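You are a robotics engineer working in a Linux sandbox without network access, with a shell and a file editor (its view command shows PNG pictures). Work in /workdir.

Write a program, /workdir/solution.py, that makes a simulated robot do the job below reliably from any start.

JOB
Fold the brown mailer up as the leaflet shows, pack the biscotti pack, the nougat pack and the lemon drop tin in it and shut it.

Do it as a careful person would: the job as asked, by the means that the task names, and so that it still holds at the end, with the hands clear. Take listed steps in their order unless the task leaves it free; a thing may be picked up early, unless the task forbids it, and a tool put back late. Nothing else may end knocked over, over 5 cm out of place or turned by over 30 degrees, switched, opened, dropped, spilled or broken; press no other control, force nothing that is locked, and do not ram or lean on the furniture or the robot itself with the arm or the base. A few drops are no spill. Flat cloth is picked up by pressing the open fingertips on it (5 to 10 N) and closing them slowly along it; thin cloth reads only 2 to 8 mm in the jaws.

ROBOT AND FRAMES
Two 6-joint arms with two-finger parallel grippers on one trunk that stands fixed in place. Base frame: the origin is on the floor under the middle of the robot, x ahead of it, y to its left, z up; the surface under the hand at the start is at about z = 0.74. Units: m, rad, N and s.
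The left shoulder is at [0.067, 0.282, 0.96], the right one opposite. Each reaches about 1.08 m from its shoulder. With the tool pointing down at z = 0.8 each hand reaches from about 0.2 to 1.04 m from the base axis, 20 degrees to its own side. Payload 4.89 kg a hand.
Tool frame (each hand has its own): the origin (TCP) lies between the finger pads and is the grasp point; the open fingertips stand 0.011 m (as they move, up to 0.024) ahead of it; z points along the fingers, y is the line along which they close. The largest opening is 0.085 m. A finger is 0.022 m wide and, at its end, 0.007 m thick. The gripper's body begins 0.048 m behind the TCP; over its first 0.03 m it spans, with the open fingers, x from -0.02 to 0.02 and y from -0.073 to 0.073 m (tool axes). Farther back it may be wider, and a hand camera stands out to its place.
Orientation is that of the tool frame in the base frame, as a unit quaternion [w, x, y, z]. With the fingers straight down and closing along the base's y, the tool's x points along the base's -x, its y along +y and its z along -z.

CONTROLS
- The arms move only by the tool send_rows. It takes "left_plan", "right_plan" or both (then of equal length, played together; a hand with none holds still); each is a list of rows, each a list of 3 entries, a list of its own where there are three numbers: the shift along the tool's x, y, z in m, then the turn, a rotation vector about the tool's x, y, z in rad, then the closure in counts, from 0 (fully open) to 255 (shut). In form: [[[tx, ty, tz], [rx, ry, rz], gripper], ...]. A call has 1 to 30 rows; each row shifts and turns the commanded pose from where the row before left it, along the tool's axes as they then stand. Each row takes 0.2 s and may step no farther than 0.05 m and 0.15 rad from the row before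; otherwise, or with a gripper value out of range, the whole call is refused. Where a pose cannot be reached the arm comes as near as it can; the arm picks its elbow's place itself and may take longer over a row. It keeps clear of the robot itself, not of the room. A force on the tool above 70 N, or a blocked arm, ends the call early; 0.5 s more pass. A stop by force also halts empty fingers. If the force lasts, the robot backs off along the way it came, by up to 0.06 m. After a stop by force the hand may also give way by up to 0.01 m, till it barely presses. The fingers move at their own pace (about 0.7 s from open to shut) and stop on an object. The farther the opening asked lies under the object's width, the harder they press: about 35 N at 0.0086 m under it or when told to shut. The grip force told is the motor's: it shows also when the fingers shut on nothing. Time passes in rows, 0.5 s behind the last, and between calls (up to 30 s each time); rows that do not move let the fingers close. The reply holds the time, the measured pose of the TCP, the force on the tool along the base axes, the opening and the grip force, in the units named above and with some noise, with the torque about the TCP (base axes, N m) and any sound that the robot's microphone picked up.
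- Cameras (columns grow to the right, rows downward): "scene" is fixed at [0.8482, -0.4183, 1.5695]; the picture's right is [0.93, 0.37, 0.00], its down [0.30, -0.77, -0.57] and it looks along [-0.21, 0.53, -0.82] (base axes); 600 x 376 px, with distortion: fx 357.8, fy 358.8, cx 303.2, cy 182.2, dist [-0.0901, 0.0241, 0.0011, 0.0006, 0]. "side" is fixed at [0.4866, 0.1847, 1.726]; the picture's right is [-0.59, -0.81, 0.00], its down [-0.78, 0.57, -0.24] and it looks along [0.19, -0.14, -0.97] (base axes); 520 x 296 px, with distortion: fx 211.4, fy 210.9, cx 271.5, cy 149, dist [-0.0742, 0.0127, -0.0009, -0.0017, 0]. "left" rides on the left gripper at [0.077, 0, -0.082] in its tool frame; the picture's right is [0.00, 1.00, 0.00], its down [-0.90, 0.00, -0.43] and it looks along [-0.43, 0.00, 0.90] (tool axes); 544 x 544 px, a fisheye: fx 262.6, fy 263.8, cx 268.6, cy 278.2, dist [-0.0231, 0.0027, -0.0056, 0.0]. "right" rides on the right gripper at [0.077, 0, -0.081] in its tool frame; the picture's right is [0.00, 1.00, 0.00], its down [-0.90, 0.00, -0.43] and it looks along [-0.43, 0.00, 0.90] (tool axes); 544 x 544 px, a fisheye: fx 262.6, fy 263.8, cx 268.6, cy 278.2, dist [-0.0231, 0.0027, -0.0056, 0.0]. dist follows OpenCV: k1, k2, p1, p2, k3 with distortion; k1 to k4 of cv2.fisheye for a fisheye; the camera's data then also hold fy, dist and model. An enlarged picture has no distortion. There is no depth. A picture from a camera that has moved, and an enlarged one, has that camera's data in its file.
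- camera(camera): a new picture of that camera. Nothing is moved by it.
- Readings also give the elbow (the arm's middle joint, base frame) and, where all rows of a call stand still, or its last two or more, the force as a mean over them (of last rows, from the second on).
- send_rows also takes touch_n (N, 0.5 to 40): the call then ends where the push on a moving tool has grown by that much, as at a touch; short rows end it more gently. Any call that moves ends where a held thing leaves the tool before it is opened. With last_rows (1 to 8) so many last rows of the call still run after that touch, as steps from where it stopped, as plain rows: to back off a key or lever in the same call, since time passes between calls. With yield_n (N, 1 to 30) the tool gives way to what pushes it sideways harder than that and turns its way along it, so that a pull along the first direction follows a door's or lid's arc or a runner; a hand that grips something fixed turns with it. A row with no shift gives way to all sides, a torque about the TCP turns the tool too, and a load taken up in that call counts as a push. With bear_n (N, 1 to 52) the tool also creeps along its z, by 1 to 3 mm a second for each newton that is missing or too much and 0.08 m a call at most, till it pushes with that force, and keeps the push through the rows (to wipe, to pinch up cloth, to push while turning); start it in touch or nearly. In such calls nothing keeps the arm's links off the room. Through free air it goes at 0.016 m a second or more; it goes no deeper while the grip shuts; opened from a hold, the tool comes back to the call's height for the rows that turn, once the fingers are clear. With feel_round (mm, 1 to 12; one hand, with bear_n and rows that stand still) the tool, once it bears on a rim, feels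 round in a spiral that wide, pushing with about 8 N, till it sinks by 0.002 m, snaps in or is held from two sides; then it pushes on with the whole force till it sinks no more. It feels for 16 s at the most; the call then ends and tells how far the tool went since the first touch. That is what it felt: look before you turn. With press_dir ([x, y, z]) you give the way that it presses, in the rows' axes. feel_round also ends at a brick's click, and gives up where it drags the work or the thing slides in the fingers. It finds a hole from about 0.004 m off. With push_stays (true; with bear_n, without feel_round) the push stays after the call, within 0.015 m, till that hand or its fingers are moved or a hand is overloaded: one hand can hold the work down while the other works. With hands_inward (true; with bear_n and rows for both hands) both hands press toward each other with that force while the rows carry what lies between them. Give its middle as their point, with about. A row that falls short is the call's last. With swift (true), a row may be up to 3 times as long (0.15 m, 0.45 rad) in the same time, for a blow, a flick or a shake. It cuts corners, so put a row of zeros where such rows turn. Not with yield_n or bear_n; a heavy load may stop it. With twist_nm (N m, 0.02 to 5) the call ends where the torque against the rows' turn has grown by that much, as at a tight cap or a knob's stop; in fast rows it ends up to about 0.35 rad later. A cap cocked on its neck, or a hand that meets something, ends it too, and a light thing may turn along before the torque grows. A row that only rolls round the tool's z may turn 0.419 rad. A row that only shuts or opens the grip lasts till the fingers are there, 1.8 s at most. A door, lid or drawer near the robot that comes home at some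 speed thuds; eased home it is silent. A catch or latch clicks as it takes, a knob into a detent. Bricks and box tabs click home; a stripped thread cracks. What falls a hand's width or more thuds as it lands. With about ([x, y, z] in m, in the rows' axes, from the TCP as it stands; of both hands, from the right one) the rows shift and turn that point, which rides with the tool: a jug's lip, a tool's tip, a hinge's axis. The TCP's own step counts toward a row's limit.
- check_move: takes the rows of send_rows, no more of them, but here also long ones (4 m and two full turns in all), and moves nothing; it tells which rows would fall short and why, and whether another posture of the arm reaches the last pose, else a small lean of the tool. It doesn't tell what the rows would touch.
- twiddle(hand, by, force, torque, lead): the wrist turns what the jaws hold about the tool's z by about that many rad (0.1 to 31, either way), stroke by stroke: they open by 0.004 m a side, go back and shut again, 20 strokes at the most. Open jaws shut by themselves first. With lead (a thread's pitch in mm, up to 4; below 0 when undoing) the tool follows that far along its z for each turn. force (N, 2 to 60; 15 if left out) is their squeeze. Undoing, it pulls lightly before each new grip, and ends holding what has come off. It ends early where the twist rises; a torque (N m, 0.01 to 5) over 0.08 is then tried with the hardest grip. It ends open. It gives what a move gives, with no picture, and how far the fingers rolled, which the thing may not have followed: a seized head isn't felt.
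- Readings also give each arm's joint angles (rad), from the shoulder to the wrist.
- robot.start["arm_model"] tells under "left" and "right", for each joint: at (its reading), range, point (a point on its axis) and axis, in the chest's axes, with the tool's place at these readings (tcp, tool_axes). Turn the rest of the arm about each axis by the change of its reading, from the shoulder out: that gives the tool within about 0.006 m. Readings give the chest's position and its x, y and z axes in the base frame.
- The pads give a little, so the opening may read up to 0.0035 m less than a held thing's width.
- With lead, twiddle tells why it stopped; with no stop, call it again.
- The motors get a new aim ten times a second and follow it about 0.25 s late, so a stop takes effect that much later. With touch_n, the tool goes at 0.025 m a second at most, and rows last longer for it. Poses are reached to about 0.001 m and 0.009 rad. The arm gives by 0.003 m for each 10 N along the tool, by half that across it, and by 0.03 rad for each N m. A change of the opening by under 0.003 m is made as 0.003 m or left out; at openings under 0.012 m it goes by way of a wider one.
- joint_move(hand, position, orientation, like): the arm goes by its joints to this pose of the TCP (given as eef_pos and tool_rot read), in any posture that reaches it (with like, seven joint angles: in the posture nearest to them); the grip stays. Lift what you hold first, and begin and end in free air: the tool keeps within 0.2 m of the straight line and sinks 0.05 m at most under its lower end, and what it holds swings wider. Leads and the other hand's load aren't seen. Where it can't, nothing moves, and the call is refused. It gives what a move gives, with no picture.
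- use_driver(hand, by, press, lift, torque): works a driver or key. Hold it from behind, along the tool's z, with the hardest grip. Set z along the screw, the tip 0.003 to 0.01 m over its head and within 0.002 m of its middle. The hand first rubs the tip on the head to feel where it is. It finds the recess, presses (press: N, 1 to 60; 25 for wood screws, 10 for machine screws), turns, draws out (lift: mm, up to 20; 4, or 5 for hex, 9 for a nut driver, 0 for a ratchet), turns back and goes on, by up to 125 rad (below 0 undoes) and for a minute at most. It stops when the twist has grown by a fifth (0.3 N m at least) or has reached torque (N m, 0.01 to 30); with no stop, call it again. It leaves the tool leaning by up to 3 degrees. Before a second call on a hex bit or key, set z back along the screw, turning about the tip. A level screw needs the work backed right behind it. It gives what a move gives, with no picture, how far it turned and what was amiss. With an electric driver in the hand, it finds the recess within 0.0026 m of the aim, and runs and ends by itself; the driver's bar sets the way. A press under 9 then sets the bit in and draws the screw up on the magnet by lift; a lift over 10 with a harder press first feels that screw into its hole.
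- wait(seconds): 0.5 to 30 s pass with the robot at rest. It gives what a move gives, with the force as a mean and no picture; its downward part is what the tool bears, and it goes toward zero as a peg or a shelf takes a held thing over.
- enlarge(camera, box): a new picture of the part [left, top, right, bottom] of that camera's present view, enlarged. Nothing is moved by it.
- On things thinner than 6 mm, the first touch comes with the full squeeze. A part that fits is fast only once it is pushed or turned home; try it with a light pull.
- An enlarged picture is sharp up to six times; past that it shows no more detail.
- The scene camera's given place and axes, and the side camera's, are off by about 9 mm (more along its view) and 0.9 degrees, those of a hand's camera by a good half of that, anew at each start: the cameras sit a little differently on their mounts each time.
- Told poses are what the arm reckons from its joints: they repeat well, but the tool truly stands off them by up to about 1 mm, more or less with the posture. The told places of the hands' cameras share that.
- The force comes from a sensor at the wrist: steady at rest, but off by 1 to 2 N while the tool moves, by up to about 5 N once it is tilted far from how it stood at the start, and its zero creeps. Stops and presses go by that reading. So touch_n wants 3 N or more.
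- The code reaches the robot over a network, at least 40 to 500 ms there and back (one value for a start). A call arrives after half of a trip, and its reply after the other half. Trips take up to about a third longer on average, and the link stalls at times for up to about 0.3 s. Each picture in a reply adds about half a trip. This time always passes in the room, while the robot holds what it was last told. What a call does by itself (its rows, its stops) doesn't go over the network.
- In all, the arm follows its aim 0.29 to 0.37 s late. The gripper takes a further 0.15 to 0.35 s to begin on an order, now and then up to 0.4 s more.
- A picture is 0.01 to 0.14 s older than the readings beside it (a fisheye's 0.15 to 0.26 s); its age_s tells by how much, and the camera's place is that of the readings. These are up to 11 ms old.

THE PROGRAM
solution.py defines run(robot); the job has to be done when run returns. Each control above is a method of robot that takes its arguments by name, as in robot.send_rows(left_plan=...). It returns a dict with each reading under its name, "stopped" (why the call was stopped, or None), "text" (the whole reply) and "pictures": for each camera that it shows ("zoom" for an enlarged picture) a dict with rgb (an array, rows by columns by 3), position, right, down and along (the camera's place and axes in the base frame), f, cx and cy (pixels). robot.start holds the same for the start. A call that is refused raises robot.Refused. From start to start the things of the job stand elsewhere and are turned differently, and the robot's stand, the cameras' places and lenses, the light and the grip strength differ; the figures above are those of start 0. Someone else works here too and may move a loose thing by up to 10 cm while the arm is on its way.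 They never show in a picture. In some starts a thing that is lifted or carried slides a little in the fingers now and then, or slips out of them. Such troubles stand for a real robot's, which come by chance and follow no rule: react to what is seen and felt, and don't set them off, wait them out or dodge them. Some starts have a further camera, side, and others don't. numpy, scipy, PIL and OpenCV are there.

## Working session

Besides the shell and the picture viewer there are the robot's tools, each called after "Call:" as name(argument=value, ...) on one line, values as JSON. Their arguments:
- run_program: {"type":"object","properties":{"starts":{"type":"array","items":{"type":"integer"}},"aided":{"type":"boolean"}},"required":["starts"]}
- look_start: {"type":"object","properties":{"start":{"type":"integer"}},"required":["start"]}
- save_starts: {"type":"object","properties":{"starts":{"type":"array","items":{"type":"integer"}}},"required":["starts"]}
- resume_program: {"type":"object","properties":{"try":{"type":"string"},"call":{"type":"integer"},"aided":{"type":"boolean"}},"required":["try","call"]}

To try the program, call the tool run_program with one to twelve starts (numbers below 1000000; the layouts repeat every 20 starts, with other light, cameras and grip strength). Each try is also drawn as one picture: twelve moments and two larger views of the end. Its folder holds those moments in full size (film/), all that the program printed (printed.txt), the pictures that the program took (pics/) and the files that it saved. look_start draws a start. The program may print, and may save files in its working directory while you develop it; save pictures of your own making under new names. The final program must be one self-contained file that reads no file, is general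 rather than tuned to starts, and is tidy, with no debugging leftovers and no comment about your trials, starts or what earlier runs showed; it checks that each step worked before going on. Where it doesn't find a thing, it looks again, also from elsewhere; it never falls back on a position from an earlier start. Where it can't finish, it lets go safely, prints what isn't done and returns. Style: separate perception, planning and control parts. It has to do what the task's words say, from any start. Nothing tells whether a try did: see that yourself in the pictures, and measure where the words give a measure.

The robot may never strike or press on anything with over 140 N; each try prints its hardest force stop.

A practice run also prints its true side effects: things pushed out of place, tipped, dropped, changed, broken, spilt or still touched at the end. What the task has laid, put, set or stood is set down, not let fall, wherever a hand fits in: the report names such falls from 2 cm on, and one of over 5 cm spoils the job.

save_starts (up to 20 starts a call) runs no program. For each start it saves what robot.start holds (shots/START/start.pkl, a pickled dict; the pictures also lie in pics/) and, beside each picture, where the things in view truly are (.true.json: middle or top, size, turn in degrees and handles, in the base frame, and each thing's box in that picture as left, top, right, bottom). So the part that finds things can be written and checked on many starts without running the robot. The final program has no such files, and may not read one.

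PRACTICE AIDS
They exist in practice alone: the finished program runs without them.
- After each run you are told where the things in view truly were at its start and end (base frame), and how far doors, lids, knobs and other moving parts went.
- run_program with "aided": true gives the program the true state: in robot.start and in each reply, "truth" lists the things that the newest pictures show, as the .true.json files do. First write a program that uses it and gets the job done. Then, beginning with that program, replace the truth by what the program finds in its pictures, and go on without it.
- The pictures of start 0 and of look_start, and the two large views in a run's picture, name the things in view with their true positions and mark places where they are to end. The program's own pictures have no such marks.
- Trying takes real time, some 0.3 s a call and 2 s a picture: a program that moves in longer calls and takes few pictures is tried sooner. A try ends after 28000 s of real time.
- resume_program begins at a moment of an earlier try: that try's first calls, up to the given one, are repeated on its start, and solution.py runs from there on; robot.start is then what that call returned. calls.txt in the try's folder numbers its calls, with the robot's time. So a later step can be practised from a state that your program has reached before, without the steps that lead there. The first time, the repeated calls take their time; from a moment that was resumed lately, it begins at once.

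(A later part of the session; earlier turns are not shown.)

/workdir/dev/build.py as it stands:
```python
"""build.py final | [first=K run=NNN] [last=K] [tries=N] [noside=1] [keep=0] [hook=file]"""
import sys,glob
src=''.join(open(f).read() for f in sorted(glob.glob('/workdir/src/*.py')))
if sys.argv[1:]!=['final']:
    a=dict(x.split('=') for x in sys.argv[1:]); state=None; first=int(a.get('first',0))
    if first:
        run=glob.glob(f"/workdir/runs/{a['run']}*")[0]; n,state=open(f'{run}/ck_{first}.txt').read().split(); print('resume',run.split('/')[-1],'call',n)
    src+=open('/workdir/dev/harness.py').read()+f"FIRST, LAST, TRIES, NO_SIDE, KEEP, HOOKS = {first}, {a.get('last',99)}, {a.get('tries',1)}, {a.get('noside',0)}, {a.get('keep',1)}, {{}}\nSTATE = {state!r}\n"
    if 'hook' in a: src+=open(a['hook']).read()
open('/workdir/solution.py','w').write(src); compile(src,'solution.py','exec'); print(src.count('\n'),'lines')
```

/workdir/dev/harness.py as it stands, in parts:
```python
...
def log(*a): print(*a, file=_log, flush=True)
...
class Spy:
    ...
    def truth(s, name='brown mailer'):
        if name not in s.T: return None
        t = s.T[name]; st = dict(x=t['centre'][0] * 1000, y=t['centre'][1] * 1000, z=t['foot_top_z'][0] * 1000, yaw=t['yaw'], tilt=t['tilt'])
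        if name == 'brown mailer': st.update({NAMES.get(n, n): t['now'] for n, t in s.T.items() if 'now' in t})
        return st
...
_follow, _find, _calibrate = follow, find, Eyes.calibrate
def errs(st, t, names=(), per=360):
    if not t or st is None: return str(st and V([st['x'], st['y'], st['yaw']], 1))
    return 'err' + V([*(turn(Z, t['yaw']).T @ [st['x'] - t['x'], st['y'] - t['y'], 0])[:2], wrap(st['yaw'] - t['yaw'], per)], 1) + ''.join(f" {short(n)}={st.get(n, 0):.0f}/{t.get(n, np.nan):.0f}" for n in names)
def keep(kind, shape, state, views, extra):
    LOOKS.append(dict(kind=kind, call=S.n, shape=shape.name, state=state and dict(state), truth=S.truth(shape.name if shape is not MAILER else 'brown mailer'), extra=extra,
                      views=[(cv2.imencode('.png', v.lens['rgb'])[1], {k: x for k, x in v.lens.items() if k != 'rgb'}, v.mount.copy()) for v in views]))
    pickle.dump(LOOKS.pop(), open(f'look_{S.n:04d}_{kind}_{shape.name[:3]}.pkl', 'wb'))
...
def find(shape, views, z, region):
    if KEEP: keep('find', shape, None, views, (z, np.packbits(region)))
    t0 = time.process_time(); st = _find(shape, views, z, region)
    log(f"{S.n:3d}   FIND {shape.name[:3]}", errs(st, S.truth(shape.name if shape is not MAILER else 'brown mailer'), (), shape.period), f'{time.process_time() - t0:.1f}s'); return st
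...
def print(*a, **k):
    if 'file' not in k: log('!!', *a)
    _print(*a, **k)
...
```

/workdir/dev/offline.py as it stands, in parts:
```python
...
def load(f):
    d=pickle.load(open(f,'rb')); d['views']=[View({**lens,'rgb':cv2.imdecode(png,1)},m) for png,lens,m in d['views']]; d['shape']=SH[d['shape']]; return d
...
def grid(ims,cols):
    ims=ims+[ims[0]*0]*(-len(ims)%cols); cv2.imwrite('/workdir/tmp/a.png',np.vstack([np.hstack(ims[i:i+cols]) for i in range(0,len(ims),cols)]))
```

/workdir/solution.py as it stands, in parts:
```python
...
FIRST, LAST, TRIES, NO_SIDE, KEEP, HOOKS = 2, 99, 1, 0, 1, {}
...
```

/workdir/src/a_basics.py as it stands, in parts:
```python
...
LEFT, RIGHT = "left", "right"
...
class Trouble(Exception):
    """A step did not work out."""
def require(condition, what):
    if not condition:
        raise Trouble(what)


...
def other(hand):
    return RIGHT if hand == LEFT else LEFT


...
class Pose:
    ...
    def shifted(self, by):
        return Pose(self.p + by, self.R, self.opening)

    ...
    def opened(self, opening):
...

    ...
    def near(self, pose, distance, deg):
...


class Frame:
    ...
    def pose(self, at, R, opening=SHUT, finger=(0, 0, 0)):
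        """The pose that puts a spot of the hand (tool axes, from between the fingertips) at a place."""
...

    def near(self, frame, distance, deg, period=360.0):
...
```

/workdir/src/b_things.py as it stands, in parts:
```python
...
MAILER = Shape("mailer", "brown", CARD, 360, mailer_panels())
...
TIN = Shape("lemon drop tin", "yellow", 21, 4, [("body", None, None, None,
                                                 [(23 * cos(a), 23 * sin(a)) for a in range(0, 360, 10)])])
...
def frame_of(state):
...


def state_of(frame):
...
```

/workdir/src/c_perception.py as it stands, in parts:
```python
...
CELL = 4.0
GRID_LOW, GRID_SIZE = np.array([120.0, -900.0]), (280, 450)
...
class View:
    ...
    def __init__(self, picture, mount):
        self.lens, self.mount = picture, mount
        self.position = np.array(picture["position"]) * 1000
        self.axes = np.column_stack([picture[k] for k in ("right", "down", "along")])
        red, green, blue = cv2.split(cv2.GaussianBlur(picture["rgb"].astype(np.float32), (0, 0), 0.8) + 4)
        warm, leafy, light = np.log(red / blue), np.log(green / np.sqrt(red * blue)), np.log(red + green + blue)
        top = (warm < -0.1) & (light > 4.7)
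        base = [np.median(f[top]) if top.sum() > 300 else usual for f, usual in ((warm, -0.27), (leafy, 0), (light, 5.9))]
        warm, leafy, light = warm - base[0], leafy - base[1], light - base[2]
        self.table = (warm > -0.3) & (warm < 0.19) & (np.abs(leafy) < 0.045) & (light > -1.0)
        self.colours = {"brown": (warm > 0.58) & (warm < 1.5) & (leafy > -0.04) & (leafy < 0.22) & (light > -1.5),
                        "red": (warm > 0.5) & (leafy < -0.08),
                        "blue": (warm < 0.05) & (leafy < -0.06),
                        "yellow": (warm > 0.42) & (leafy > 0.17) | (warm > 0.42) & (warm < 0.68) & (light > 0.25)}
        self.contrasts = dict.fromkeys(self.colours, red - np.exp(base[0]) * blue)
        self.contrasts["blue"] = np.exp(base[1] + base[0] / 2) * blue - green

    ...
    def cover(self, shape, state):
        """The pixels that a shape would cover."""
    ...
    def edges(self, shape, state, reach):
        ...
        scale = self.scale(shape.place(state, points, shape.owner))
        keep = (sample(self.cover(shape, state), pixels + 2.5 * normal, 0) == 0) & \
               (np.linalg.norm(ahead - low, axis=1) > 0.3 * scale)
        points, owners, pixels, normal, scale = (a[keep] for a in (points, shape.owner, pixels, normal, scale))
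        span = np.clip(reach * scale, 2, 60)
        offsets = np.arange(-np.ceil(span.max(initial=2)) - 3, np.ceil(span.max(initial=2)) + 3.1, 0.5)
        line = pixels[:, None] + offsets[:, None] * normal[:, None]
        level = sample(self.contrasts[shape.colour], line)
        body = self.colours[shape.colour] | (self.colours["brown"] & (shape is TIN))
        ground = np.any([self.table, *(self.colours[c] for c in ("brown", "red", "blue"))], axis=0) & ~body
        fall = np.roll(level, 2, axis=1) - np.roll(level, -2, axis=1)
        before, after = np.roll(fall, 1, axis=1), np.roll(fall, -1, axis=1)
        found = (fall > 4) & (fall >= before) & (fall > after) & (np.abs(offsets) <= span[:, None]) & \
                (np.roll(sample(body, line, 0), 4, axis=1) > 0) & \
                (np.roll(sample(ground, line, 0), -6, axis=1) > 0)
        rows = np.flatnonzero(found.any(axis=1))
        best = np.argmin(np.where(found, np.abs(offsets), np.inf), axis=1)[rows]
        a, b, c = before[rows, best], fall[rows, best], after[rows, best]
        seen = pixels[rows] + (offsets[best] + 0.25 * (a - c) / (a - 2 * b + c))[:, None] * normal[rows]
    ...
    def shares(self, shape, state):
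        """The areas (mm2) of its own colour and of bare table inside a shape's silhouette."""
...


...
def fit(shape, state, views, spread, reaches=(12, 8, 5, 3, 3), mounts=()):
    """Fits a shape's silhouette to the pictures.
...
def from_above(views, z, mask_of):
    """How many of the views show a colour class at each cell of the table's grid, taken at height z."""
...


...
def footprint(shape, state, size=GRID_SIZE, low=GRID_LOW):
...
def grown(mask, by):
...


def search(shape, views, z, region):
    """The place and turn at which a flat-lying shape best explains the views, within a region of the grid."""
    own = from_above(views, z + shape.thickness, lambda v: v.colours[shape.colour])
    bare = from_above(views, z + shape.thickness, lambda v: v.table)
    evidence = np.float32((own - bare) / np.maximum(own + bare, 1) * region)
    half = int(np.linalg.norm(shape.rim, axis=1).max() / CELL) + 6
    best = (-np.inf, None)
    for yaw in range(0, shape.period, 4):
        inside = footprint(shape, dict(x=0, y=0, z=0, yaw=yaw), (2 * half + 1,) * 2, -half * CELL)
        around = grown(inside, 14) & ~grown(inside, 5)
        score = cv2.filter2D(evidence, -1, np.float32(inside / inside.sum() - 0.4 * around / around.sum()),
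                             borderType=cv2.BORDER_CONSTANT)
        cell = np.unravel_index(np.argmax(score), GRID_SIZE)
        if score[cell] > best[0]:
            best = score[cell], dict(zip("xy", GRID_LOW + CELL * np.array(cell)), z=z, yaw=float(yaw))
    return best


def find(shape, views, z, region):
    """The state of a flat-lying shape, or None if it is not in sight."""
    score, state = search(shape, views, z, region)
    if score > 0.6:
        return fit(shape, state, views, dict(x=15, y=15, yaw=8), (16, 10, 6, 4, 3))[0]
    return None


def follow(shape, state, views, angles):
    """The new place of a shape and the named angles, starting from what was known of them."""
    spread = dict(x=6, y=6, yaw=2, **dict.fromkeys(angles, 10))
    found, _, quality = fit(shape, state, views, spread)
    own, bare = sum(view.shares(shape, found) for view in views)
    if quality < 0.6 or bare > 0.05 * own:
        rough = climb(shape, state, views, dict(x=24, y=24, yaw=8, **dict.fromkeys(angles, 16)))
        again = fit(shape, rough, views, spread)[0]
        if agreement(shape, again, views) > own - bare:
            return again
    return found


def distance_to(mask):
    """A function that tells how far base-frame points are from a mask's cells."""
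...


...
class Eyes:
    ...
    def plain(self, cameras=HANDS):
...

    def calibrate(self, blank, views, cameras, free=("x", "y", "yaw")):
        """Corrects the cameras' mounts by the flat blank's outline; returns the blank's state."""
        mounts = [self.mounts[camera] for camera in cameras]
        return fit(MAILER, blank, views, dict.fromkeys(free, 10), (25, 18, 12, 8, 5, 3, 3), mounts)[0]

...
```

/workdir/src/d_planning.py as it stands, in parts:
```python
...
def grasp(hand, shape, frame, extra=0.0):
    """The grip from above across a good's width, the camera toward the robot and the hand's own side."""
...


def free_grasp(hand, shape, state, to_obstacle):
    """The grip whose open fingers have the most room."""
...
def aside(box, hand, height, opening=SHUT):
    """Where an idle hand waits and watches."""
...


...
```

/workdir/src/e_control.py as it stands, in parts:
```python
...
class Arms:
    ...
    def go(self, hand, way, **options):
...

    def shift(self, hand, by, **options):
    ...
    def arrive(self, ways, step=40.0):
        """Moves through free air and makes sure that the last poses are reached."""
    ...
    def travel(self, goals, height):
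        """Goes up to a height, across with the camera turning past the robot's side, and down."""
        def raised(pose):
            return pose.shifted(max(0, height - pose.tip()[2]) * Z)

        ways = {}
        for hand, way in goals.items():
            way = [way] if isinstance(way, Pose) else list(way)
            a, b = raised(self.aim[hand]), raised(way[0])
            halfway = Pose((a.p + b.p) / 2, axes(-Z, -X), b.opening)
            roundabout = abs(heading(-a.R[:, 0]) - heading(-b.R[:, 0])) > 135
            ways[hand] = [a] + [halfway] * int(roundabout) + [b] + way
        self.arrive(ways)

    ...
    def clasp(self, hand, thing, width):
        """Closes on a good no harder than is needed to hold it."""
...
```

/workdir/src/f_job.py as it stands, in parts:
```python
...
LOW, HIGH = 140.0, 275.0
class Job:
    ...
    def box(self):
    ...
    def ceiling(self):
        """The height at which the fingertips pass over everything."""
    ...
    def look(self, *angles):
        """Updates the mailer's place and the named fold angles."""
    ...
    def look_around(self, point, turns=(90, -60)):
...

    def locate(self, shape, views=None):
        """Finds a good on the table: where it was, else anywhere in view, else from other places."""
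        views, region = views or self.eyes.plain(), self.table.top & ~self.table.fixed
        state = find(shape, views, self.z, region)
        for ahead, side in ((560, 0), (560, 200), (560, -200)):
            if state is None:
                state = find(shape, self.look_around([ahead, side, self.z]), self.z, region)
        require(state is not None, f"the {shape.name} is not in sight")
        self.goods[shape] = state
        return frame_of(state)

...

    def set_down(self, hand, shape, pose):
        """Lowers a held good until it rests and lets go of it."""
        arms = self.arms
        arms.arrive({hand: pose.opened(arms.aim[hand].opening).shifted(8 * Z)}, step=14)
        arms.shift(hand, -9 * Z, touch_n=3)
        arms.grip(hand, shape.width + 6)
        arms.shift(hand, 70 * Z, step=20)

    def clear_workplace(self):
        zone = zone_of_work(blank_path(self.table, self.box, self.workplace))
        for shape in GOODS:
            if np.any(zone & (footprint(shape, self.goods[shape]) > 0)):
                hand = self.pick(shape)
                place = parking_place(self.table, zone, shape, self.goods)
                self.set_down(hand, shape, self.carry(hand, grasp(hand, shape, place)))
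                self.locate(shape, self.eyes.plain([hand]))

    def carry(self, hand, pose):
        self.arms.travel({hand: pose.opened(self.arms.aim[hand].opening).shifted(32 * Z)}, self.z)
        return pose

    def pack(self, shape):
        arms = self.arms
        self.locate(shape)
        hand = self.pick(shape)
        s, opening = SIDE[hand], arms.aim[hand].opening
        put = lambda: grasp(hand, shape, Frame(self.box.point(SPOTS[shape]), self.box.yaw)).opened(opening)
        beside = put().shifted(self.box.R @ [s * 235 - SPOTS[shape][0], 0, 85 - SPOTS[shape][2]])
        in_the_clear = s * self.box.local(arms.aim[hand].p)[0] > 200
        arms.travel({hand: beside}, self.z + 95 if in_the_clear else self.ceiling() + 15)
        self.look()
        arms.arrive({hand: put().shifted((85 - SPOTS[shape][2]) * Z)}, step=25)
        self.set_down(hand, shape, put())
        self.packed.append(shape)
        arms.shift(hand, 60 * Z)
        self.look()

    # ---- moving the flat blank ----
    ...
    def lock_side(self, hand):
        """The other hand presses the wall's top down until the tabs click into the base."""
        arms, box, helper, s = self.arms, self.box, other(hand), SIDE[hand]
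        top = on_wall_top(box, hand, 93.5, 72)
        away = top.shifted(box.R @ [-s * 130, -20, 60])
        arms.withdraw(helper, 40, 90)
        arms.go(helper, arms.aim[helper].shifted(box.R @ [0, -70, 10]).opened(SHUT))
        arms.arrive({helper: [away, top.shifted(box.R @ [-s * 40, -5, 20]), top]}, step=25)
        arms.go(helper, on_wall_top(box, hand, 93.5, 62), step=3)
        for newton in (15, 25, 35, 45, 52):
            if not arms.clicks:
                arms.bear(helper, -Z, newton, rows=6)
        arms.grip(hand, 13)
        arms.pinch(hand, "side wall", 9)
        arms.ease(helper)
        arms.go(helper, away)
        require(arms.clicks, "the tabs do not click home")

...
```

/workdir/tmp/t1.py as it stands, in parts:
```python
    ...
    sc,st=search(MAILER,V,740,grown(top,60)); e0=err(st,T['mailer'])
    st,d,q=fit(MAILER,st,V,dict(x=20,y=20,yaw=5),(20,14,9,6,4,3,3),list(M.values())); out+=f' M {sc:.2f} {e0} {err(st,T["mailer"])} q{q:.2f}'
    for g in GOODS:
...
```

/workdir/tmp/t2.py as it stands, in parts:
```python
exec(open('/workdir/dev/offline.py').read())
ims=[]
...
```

```bash
cd /workdir && python3 - <<'E'
p='/workdir/src/c_perception.py'; s=open(p).read()
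s=s.replace('''        self.colours = {"brown": (warm > 0.58) & (warm < 1.5) & (leafy > -0.04) & (leafy < 0.22) & (light > -1.5),
                        "red": (warm > 0.5) & (leafy < -0.08),
                        "blue": (warm < 0.05) & (leafy < -0.06),
                        "yellow": (warm > 0.42) & (leafy > 0.17) | (warm > 0.42) & (warm < 0.68) & (light > 0.25)}
''','''        self.colours = {"brown": (warm > 0.58) & (warm < 1.5) & (leafy > -0.04) & (leafy < 0.22) & (light > -1.5),
                        "red": (warm > 0.5) & (leafy < -0.08),
                        "blue": (warm < 0.05) & (leafy < -0.06),
                        "yellow": (warm > 0.42) & (leafy > -0.04) & (light > -1.5)}
''')
s=s.replace('''        body = self.colours[shape.colour] | (self.colours["brown"] & (shape is TIN))
        ground = np.any([self.table, *(self.colours[c] for c in ("brown", "red", "blue"))], axis=0) & ~body
''','''        body = self.colours[shape.colour]
        ground = np.any([self.table, *(self.colours[c] for c in ("brown", "red", "blue"))], axis=0) & ~body
''')
a=s.index('def search('); b=s.index('def follow(')
s=s[:a]+'''def search(shape, views, z, region, mailer=None):
    """The place and turn at which a flat-lying shape best explains the views, within a region of the grid."""
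    def body(view):
        if shape is TIN:
            return view.colours[shape.colour] & (cv2.dilate(view.cover(MAILER, mailer), np.ones((15, 15))) == 0)
        return view.colours[shape.colour]

    own = from_above(views, z + shape.thickness, body)
    bare = from_above(views, z + shape.thickness, lambda v: v.table)
    evidence = np.float32((own - bare) / np.maximum(own + bare, 1) * region)
    half = int(np.linalg.norm(shape.rim, axis=1).max() / CELL) + 6
    best = (-np.inf, None)
    for yaw in range(0, shape.period, 4):
        inside = footprint(shape, dict(x=0, y=0, z=0, yaw=yaw), (2 * half + 1,) * 2, -half * CELL)
        around = grown(inside, 14) & ~grown(inside, 5)
        score = cv2.filter2D(evidence, -1, np.float32(inside / inside.sum() - 0.4 * around / around.sum()),
                             borderType=cv2.BORDER_CONSTANT)
        cell = np.unravel_index(np.argmax(score), GRID_SIZE)
        if score[cell] > best[0]:
            best = score[cell], dict(zip("xy", GRID_LOW + CELL * np.array(cell)), z=z, yaw=float(yaw))
    return best


def find(shape, views, z, region, mailer=None):
    """The state of a flat-lying shape, or None if it is not in sight."""
    score, state = search(shape, views, z, region, mailer)
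    if score > 0.7:
        return fit(shape, state, views, dict(x=15, y=15, yaw=8), (16, 10, 6, 4, 3))[0]
    return None


def confirm(shape, state, views):
    """The refined state of a good that still lies about where it was, else None."""
    found, doubt, quality = fit(shape, state, views, dict(x=10, y=10, yaw=8), (10, 6, 4, 3))
    own, bare = sum(view.shares(shape, found) for view in views)
    return found if quality > 0.5 and bare < 0.15 * own and max(doubt["x"], doubt["y"]) < 1.5 else None


'''+s[b:]
open(p,'w').write(s)

p='/workdir/src/f_job.py'; s=open(p).read()
a=s.index('    def locate('); b=s.index('    def set_down(')
s=s[:a]+'''    def locate(self, shape, views):
        """Finds a good on the table: where it was, else anywhere in view, else from other places."""
        region = self.table.top & ~self.table.fixed
        state = shape in self.goods and confirm(shape, self.goods[shape], views)
        state = state or find(shape, views, self.z, region, self.mailer)
        for ahead, side in ((560, 0), (560, 200), (560, -200)):
            state = state or find(shape, self.look_around([ahead, side, self.z]), self.z, region, self.mailer)
        require(state, f"the {shape.name} is not in sight")
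        self.goods[shape] = state
        return frame_of(state)

    # ---- handling the goods ----

    def pick(self, shape):
        """Grips a good from above and lifts it a little; returns the hand."""
        arms = self.arms
        others = [footprint(s, state) for s, state in self.goods.items() if s is not shape and s not in self.packed]
        to_obstacle = distance_to(np.any(others + [self.table.fixed], axis=0))
        for _ in range(6):
            place = frame_of(self.goods[shape])
            hand = LEFT if place.origin[1] > self.box.origin[1] else RIGHT
            grip = free_grasp(hand, shape, self.goods[shape], to_obstacle)
            arms.travel({hand: grip.shifted(70 * Z), other(hand): aside(self.box, other(hand), HIGH)}, self.ceiling())
            if not self.locate(shape, self.eyes.plain([hand])).near(place, 3, 4, shape.period):
                continue
            arms.go(hand, grip.shifted(30 * Z))
            free = arms.shift(hand, -30 * Z, touch_n=4)
            still = free and confirm(shape, self.goods[shape], self.eyes.plain([hand]))
            if still and frame_of(still).near(place, 4, 5, shape.period):
                arms.clasp(hand, shape.name, shape.width)
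                arms.shift(hand, 32 * Z, step=12)
                return hand
            arms.shift(hand, 70 * Z)
        raise Trouble(f"the {shape.name} cannot be gripped")

'''+s[b:]
s=s.replace('''        self.locate(shape)
        hand = self.pick(shape)''','''        hand = self.pick(shape)''')
s=s.replace('''                self.set_down(hand, shape, self.carry(hand, grasp(hand, shape, place)))
                self.locate(shape, self.eyes.plain([hand]))

    def carry(self, hand, pose):
        self.arms.travel({hand: pose.opened(self.arms.aim[hand].opening).shifted(32 * Z)}, self.z)
        return pose
''','''                put = grasp(hand, shape, place).opened(self.arms.aim[hand].opening)
                self.arms.travel({hand: put.shifted(32 * Z)}, self.z)
                self.set_down(hand, shape, put)
                self.goods[shape] = state_of(place)
                self.locate(shape, self.eyes.plain([hand]))
''')
s=s.replace("arms.arrive({hand: pose.opened(arms.aim[hand].opening).shifted(8 * Z)}, step=14)","arms.arrive({hand: pose.shifted(8 * Z)}, step=14)")
s=s.replace('''            if not arms.clicks:
                arms.bear''','''            if arms.clicks < 2 or newton < 40:
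                arms.bear''')
s=s.replace('require(arms.clicks, "the tabs','require(arms.clicks >= 2, "the tabs')
s=s.replace('''        self.packed.append(shape)
        arms.shift(hand, 60 * Z)
        self.look()''','''        self.packed.append(shape)
        self.eyes.plain([hand])
        arms.shift(hand, 60 * Z)
        self.look()''')
open(p,'w').write(s)

p='/workdir/src/e_control.py'; s=open(p).read()
s=s.replace('''            ways[hand] = [a] + [halfway] * int(roundabout) + [b] + way
''','''            ways[hand] = way if self.aim[hand].near(way[0].shifted((self.aim[hand].p - way[0].p) * Z), 15, 10) \\
                else [a] + [halfway] * int(roundabout) + [b] + way
''')
open(p,'w').write(s)

p='/workdir/dev/harness.py'; s=open(p).read()
s=s.replace("def find(shape, views, z, region):","def find(shape, views, z, region, mailer=None):").replace("_find(shape, views, z, region)","_find(shape, views, z, region, mailer)").replace("(z, np.packbits(region))","(z, np.packbits(region), mailer)")
s=s.replace("def calibrate(self","""_confirm = confirm
def confirm(shape, state, views):
    if KEEP: keep('confirm', shape, state, views, None)
    st = _confirm(shape, state, views); log(f"{S.n:3d}   CONF {shape.name[:3]}", errs(st, S.truth(shape.name), (), shape.period)); return st
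def calibrate(self""")
open(p,'w').write(s)

exec(open('/workdir/dev/offline.py').read())
M=load(sorted(glob.glob('runs/052*/look_0415*'))[0])['truth']; M0=load(sorted(glob.glob('runs/050*/look_0048*'))[0])['truth']
for f in sorted(glob.glob('runs/05[02]*/look_*find_[lbn]*.pkl')):
    d=load(f); t=d['truth']; sh=d['shape']; reg=np.unpackbits(d['extra'][1]).reshape(GRID_SIZE)>0; m=M if '052' in f else M0
    sc,_=search(sh,d['views'],740,reg,m); st=find(sh,d['views'],740,reg,m); c=confirm(sh,{**t,'x':t['x']+3,'y':t['y']-3},d['views']); far=confirm(sh,{**t,'x':t['x']+35,'y':t['y']-25},d['views'])
    e=lambda s: s and np.array([s['x']-t['x'],s['y']-t['y']])
    print(f[5:8],f[-17:-4],f'{sc:.2f}',e(st),e(c),e(far))
E
cat > dev/sum.py <<'E'
"""sum.py N : summary of the last N runs"""
import sys,glob,re
runs=sorted(glob.glob('/workdir/runs/*'),key=lambda r:int(r.split('/')[-1].split('_')[0]))[-int(sys.argv[1]):]; ctx=int(sys.argv[2]) if len(sys.argv)>2 else 6
for r in runs:
    try: L=open(r+'/log.txt').read().split('\n')
    except OSError: print('#',r.split('/')[-1],'no log'); continue
    print('#',r.split('/')[-1],[l for l in L if l.startswith('== ')][-1])
    for i,l in enumerate(L):
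        m=re.search(r'err\[(\S+) (\S+) (\S+)\](.*)',l)
        if m:
            e=[abs(float(x)) for x in m.groups()[:3]]; a=[abs(float(p)-float(q)) for p,q in re.findall(r'=(-?\d+)/(-?\d+)',m.group(4))]
            if (max(e[:2])>2.5 or e[2]>1.5 and 'lem' not in l or max(a+[0])>8) and not l.startswith(('  0','  9   FIND')): print('   ',l[:130])
        if l.startswith('!!'): print('\n'.join('   '+x[:170] for x in L[max(0,i-ctx):i+1]))
        elif l.startswith('== CRASH'): print('\n'.join(L[i:][-8:]))
        elif 'short by' in l or 'STOP' in l and 'left the tool' not in l: print('   ',l[:230])
E
python3 dev/build.py
```

```text
050 0011_find_bis 1.22 [ 0.4 -2.6] [ 0.4 -2.7] None
050 0011_find_lem 1.25 [1.2 0.6] [1.2 0.6] None
050 0011_find_nou 0.88 [ 0.4 -0.4] None None
050 0014_find_nou 0.97 [1. 0.] [1. 0.] None
050 0017_find_nou 0.89 [1.  0.4] [1.  0.4] None
050 0026_find_nou 1.03 [ 0.6 -0.9] [ 0.6 -1. ] None
050 0029_find_lem 1.22 [0.2 0.2] [0.2 0.2] None
050 0031_find_lem 1.12 [0.2 0.5] [0.3 0.4] None
050 0034_find_lem 1.23 [-0.3 -0.8] [-0.4 -0.8] None
050 0043_find_lem 1.25 [0.2 0.7] [0.3 0.6] None
052 0358_find_bis 1.18 [-0.6 -1.9] [-0.6 -1.9] None
052 0362_find_bis 1.18 [ 1.2 -0.9] [ 1.2 -0.9] None
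052 0365_find_bis 1.08 [ 1.1 -0.2] [ 1.1 -0.2] None
052 0385_find_nou 0.23 None None None
052 0391_find_nou 0.85 [-0.5 -1.5] None None
052 0394_find_nou 0.89 [ 0.4 -1.1] [ 0.4 -1.1] None
052 0397_find_nou 0.89 [ 0.8 -0.9] [ 0.8 -0.9] None
052 0417_find_lem 1.29 [1.4 1.3] [1.4 1. ] None
052 0420_find_lem 0.98 [0.3 0.8] [0.1 0.8] None
052 0423_find_lem 1.20 [-1.4 -0.7] [-1.3 -0.9] None
052 0426_find_lem 1.20 [-1.5  2.6] [-1.1  2.5] None
052 0428_find_lem 1.25 [0.  0.2] [-0.   0.2] None
052 0430_find_lem 1.24 [-0.2  0.5] [-0.1  0.6] None
052 0433_find_lem 1.18 [-1.3 -0.7] [-1.4 -0.7] None
052 0436_find_lem 1.20 [-1.3  2.9] [-0.9  2.3] None
1619 lines
```

```bash
cd /workdir && wc -l src/*.py
```

```text
  136 src/a_basics.py
   95 src/b_things.py
  297 src/c_perception.py
  295 src/d_planning.py
  161 src/e_control.py
  514 src/f_job.py
 1498 total
```

```bash
cd /workdir && cat src/a_basics.py src/b_things.py
```

```text
"""Folds the brown mailer, packs two packs and a tin in it and shuts it.

Lengths are in millimetres and angles in degrees. The mailer's frame has its origin under the middle
of the base, x along the length (to the robot's right at the workplace) and y toward the lid.
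"""
import itertools
import re

import cv2
import numpy as np
from scipy.ndimage import map_coordinates
from scipy.spatial.transform import Rotation

# ======================================================================================================
# Geometry
# ======================================================================================================

X, Y, Z = np.eye(3)
LEFT, RIGHT = "left", "right"
HANDS = (LEFT, RIGHT)
SIDE = {LEFT: -1.0, RIGHT: 1.0}
OPEN, SHUT = 85.0, 0.0


class Trouble(Exception):
    """A step did not work out."""


def require(condition, what):
    if not condition:
        raise Trouble(what)


def unit(v):
    v = np.asarray(v, float)
    return v / np.linalg.norm(v, axis=-1, keepdims=True)


def sin(deg):
    return np.sin(np.radians(deg))


def cos(deg):
    return np.cos(np.radians(deg))


def tan(deg):
    return np.tan(np.radians(deg))


def heading(v):
    return np.degrees(np.arctan2(v[1], v[0]))


def turn(axis, deg):
    x, y, z = unit(axis)
    cross = np.array([[0, -z, y], [z, 0, -x], [-y, x, 0]])
    return np.eye(3) + sin(deg) * cross + (1 - cos(deg)) * cross @ cross


def wrap(deg, period=360.0):
    return (deg + period / 2) % period - period / 2


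def steps(a, b, size):
    """Values from just after a up to b, at most `size` apart."""
    return np.linspace(a, b, max(1, int(np.ceil(abs(b - a) / size))) + 1)[1:]


def other(hand):
    return RIGHT if hand == LEFT else LEFT


def axes(fingers, camera):
    """Tool axes with z along `fingers` and x, the camera's side, nearest to `camera`."""
    z = unit(fingers)
    x = unit(np.asarray(camera, float) - z * np.dot(camera, z))
    return np.column_stack([x, np.cross(z, x), z])


def leaning(toward, deg):
    """The direction of fingers that point down while the hand leans toward a side."""
    return -cos(deg) * Z - sin(deg) * unit(toward)


def tip_ahead(opening):
    """How far the fingertips stand ahead of the TCP at this opening."""
    return 11.0 + 0.935 * (np.sqrt(57.1 ** 2 - (opening / 2 - 4.9) ** 2) - 43.0)


class Pose:
    """The TCP's place, the tool's axes and the jaws' opening, in the base frame."""

    def __init__(self, p, R, opening):
        self.p, self.R, self.opening = np.array(p, float), np.array(R, float), float(opening)

    def shifted(self, by):
        return Pose(self.p + by, self.R, self.opening)

    def backed(self, by):
        return self.shifted(-by * self.R[:, 2])

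    def opened(self, opening):
        return Pose(self.p, self.R, opening)

    def tip(self):
        return self.p + self.R[:, 2] * tip_ahead(self.opening)

    def sole(self):
        """The height of the lower pad's tip."""
        return self.tip()[2] - abs(self.R[2, 1]) * self.opening / 2

    def near(self, pose, distance, deg):
        return np.linalg.norm(self.p - pose.p) <= distance and np.trace(self.R.T @ pose.R) >= 1 + 2 * cos(deg)


class Frame:
    """An upright frame."""

    def __init__(self, origin, yaw):
        self.origin, self.yaw, self.R = np.array(origin, float), float(yaw), turn(Z, yaw)

    def point(self, p):
        return self.origin + np.asarray(p, float) @ self.R.T

    def local(self, p):
        return (np.asarray(p, float) - self.origin) @ self.R

    def pose(self, at, R, opening=SHUT, finger=(0, 0, 0)):
        """The pose that puts a spot of the hand (tool axes, from between the fingertips) at a place."""
        R = self.R @ R
        return Pose(self.point(at) - R @ (np.array(finger, float) + tip_ahead(opening) * Z), R, opening)

    def near(self, frame, distance, deg, period=360.0):
        return (np.linalg.norm((self.origin - frame.origin)[:2]) <= distance
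                and abs(wrap(self.yaw - frame.yaw, period)) <= deg)


# ======================================================================================================
# The things of the job
# ======================================================================================================

CARD, WALL, HALF_X, HALF_Y, LID_LENGTH = 2.8, 57.7, 98.2, 54.0, 104.7


class Shape:
    """Convex panels of one thickness, hinged to each other.

    Each panel is (name, parent, a point of its hinge, its direction from there, outline), all lying flat.
    A state is a dict with x, y, z, yaw and the fold angles under the panels' names.
    `period` is the turn after which the shape looks the same again.
    """

    def __init__(self, name, colour, thickness, period, panels):
        self.name, self.colour, self.thickness, self.period, self.panels = name, colour, thickness, period, panels
        self.outlines = [np.array(panel[4], float) for panel in panels]
        self.length, self.width = np.ptp(np.vstack(self.outlines), axis=0)
        rims, normals, owners = [], [], []
        for k, outline in enumerate(self.outlines):
            for a, b in zip(outline, np.roll(outline, -1, axis=0)):
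                normal = unit([b[1] - a[1], a[0] - b[0]])
                normal *= np.sign(normal @ (a - outline.mean(axis=0)))
                count = max(1, int(np.linalg.norm(b - a) / 5))
                rims += [[*(a + (b - a) * (i + 0.5) / count), 0] for i in range(count)]
                normals += [[*normal, 0]] * count
                owners += [k] * count
        self.rim, self.normal, self.owner = np.array(rims), np.array(normals), np.array(owners)

    def placing(self, state):
        """Each panel's turn and shift from the flat drawing to the base frame."""
        placed = {None: (turn(Z, state["yaw"]), np.array([state["x"], state["y"], state["z"]]))}
        for name, parent, hinge, out, _ in self.panels:
            R, shift = placed[parent]
            if parent:
                fold, pivot = turn([out[1], -out[0], 0], state.get(name, 0.0)), np.array([*hinge, self.thickness / 2])
                R, shift = R @ fold, shift + R @ (pivot - fold @ pivot)
            placed[name] = R, shift
        return [np.array(part) for part in zip(*(placed[panel[0]] for panel in self.panels))]

    def place(self, state, points, owners):
        turns, shifts = self.placing(state)
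        return np.einsum("nij,nj->ni", turns[owners], points) + shifts[owners]


def mailer_panels():
    def panel(name, parent, hinge, out, outline):
        across = np.abs(out[::-1])
        return name, parent, hinge, out, [np.add(hinge, np.multiply(out, u) + across * v) for u, v in outline]

    def mirrored(half):
        return half + [(u, -v) for u, v in half[::-1]]

    wall = mirrored([(0, 94.8), (WALL, 94.8)])
    lid_y = HALF_Y + WALL
    panels = [panel("base", None, (0, -HALF_Y), (0, 1), mirrored([(0, HALF_X), (2 * HALF_Y, HALF_X)])),
              panel("front", "base", (0, -HALF_Y), (0, -1), wall),
              panel("back", "base", (0, HALF_Y), (0, 1), wall),
              panel("lid", "back", (0, lid_y), (0, 1), mirrored([(0, 86.9), (LID_LENGTH, 86.9)])),
              panel("tuck", "lid", (0, lid_y + LID_LENGTH), (0, 1), mirrored([(0, 82), (33, 82), (46, 76), (51, 62)]))]
    ear = [(0, 3), (0, 56), (26, 54), (50, 40), (50, 5)]
    wing = [(0, 2), (15, 7), (33, 23), (49, 48), (49, 80), (0, 98)]
    for hand, s in SIDE.items():
        panels += [
            panel(hand + " front ear", "front", (s * 94.8, -HALF_Y), (s, 0), [(u, -v) for u, v in ear]),
            panel(hand + " back ear", "back", (s * 94.8, HALF_Y), (s, 0), ear),
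            panel(hand + " wing", "lid", (s * 86.9, lid_y), (s, 0), wing),
            panel(hand + " outer", "base", (s * HALF_X, 0), (s, 0), mirrored([(0, 52.6), (58, 52.6)])),
            panel(hand + " top", hand + " outer", (s * (HALF_X + 58), 0), (s, 0), mirrored([(0, 52), (7, 52)])),
            panel(hand + " inner", hand + " top", (s * (HALF_X + 65), 0), (s, 0), mirrored([(0, 50), (56.3, 48)]))]
    return panels


def pack_shape(name, colour, length, width, height):
    outline = np.array([(1, 1), (-1, 1), (-1, -1), (1, -1)]) * [length / 2, width / 2]
    return Shape(name, colour, height, 180, [("body", None, None, None, outline)])


MAILER = Shape("mailer", "brown", CARD, 360, mailer_panels())
BISCOTTI = pack_shape("biscotti pack", "red", 115, 38, 22)
NOUGAT = pack_shape("nougat pack", "blue", 115, 30, 18)
TIN = Shape("lemon drop tin", "yellow", 21, 4, [("body", None, None, None,
                                                 [(23 * cos(a), 23 * sin(a)) for a in range(0, 360, 10)])])
GOODS = (BISCOTTI, NOUGAT, TIN)


def frame_of(state):
    return Frame([state["x"], state["y"], state["z"]], state["yaw"])


def state_of(frame):
    return dict(zip("xyz", frame.origin), yaw=frame.yaw)
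```

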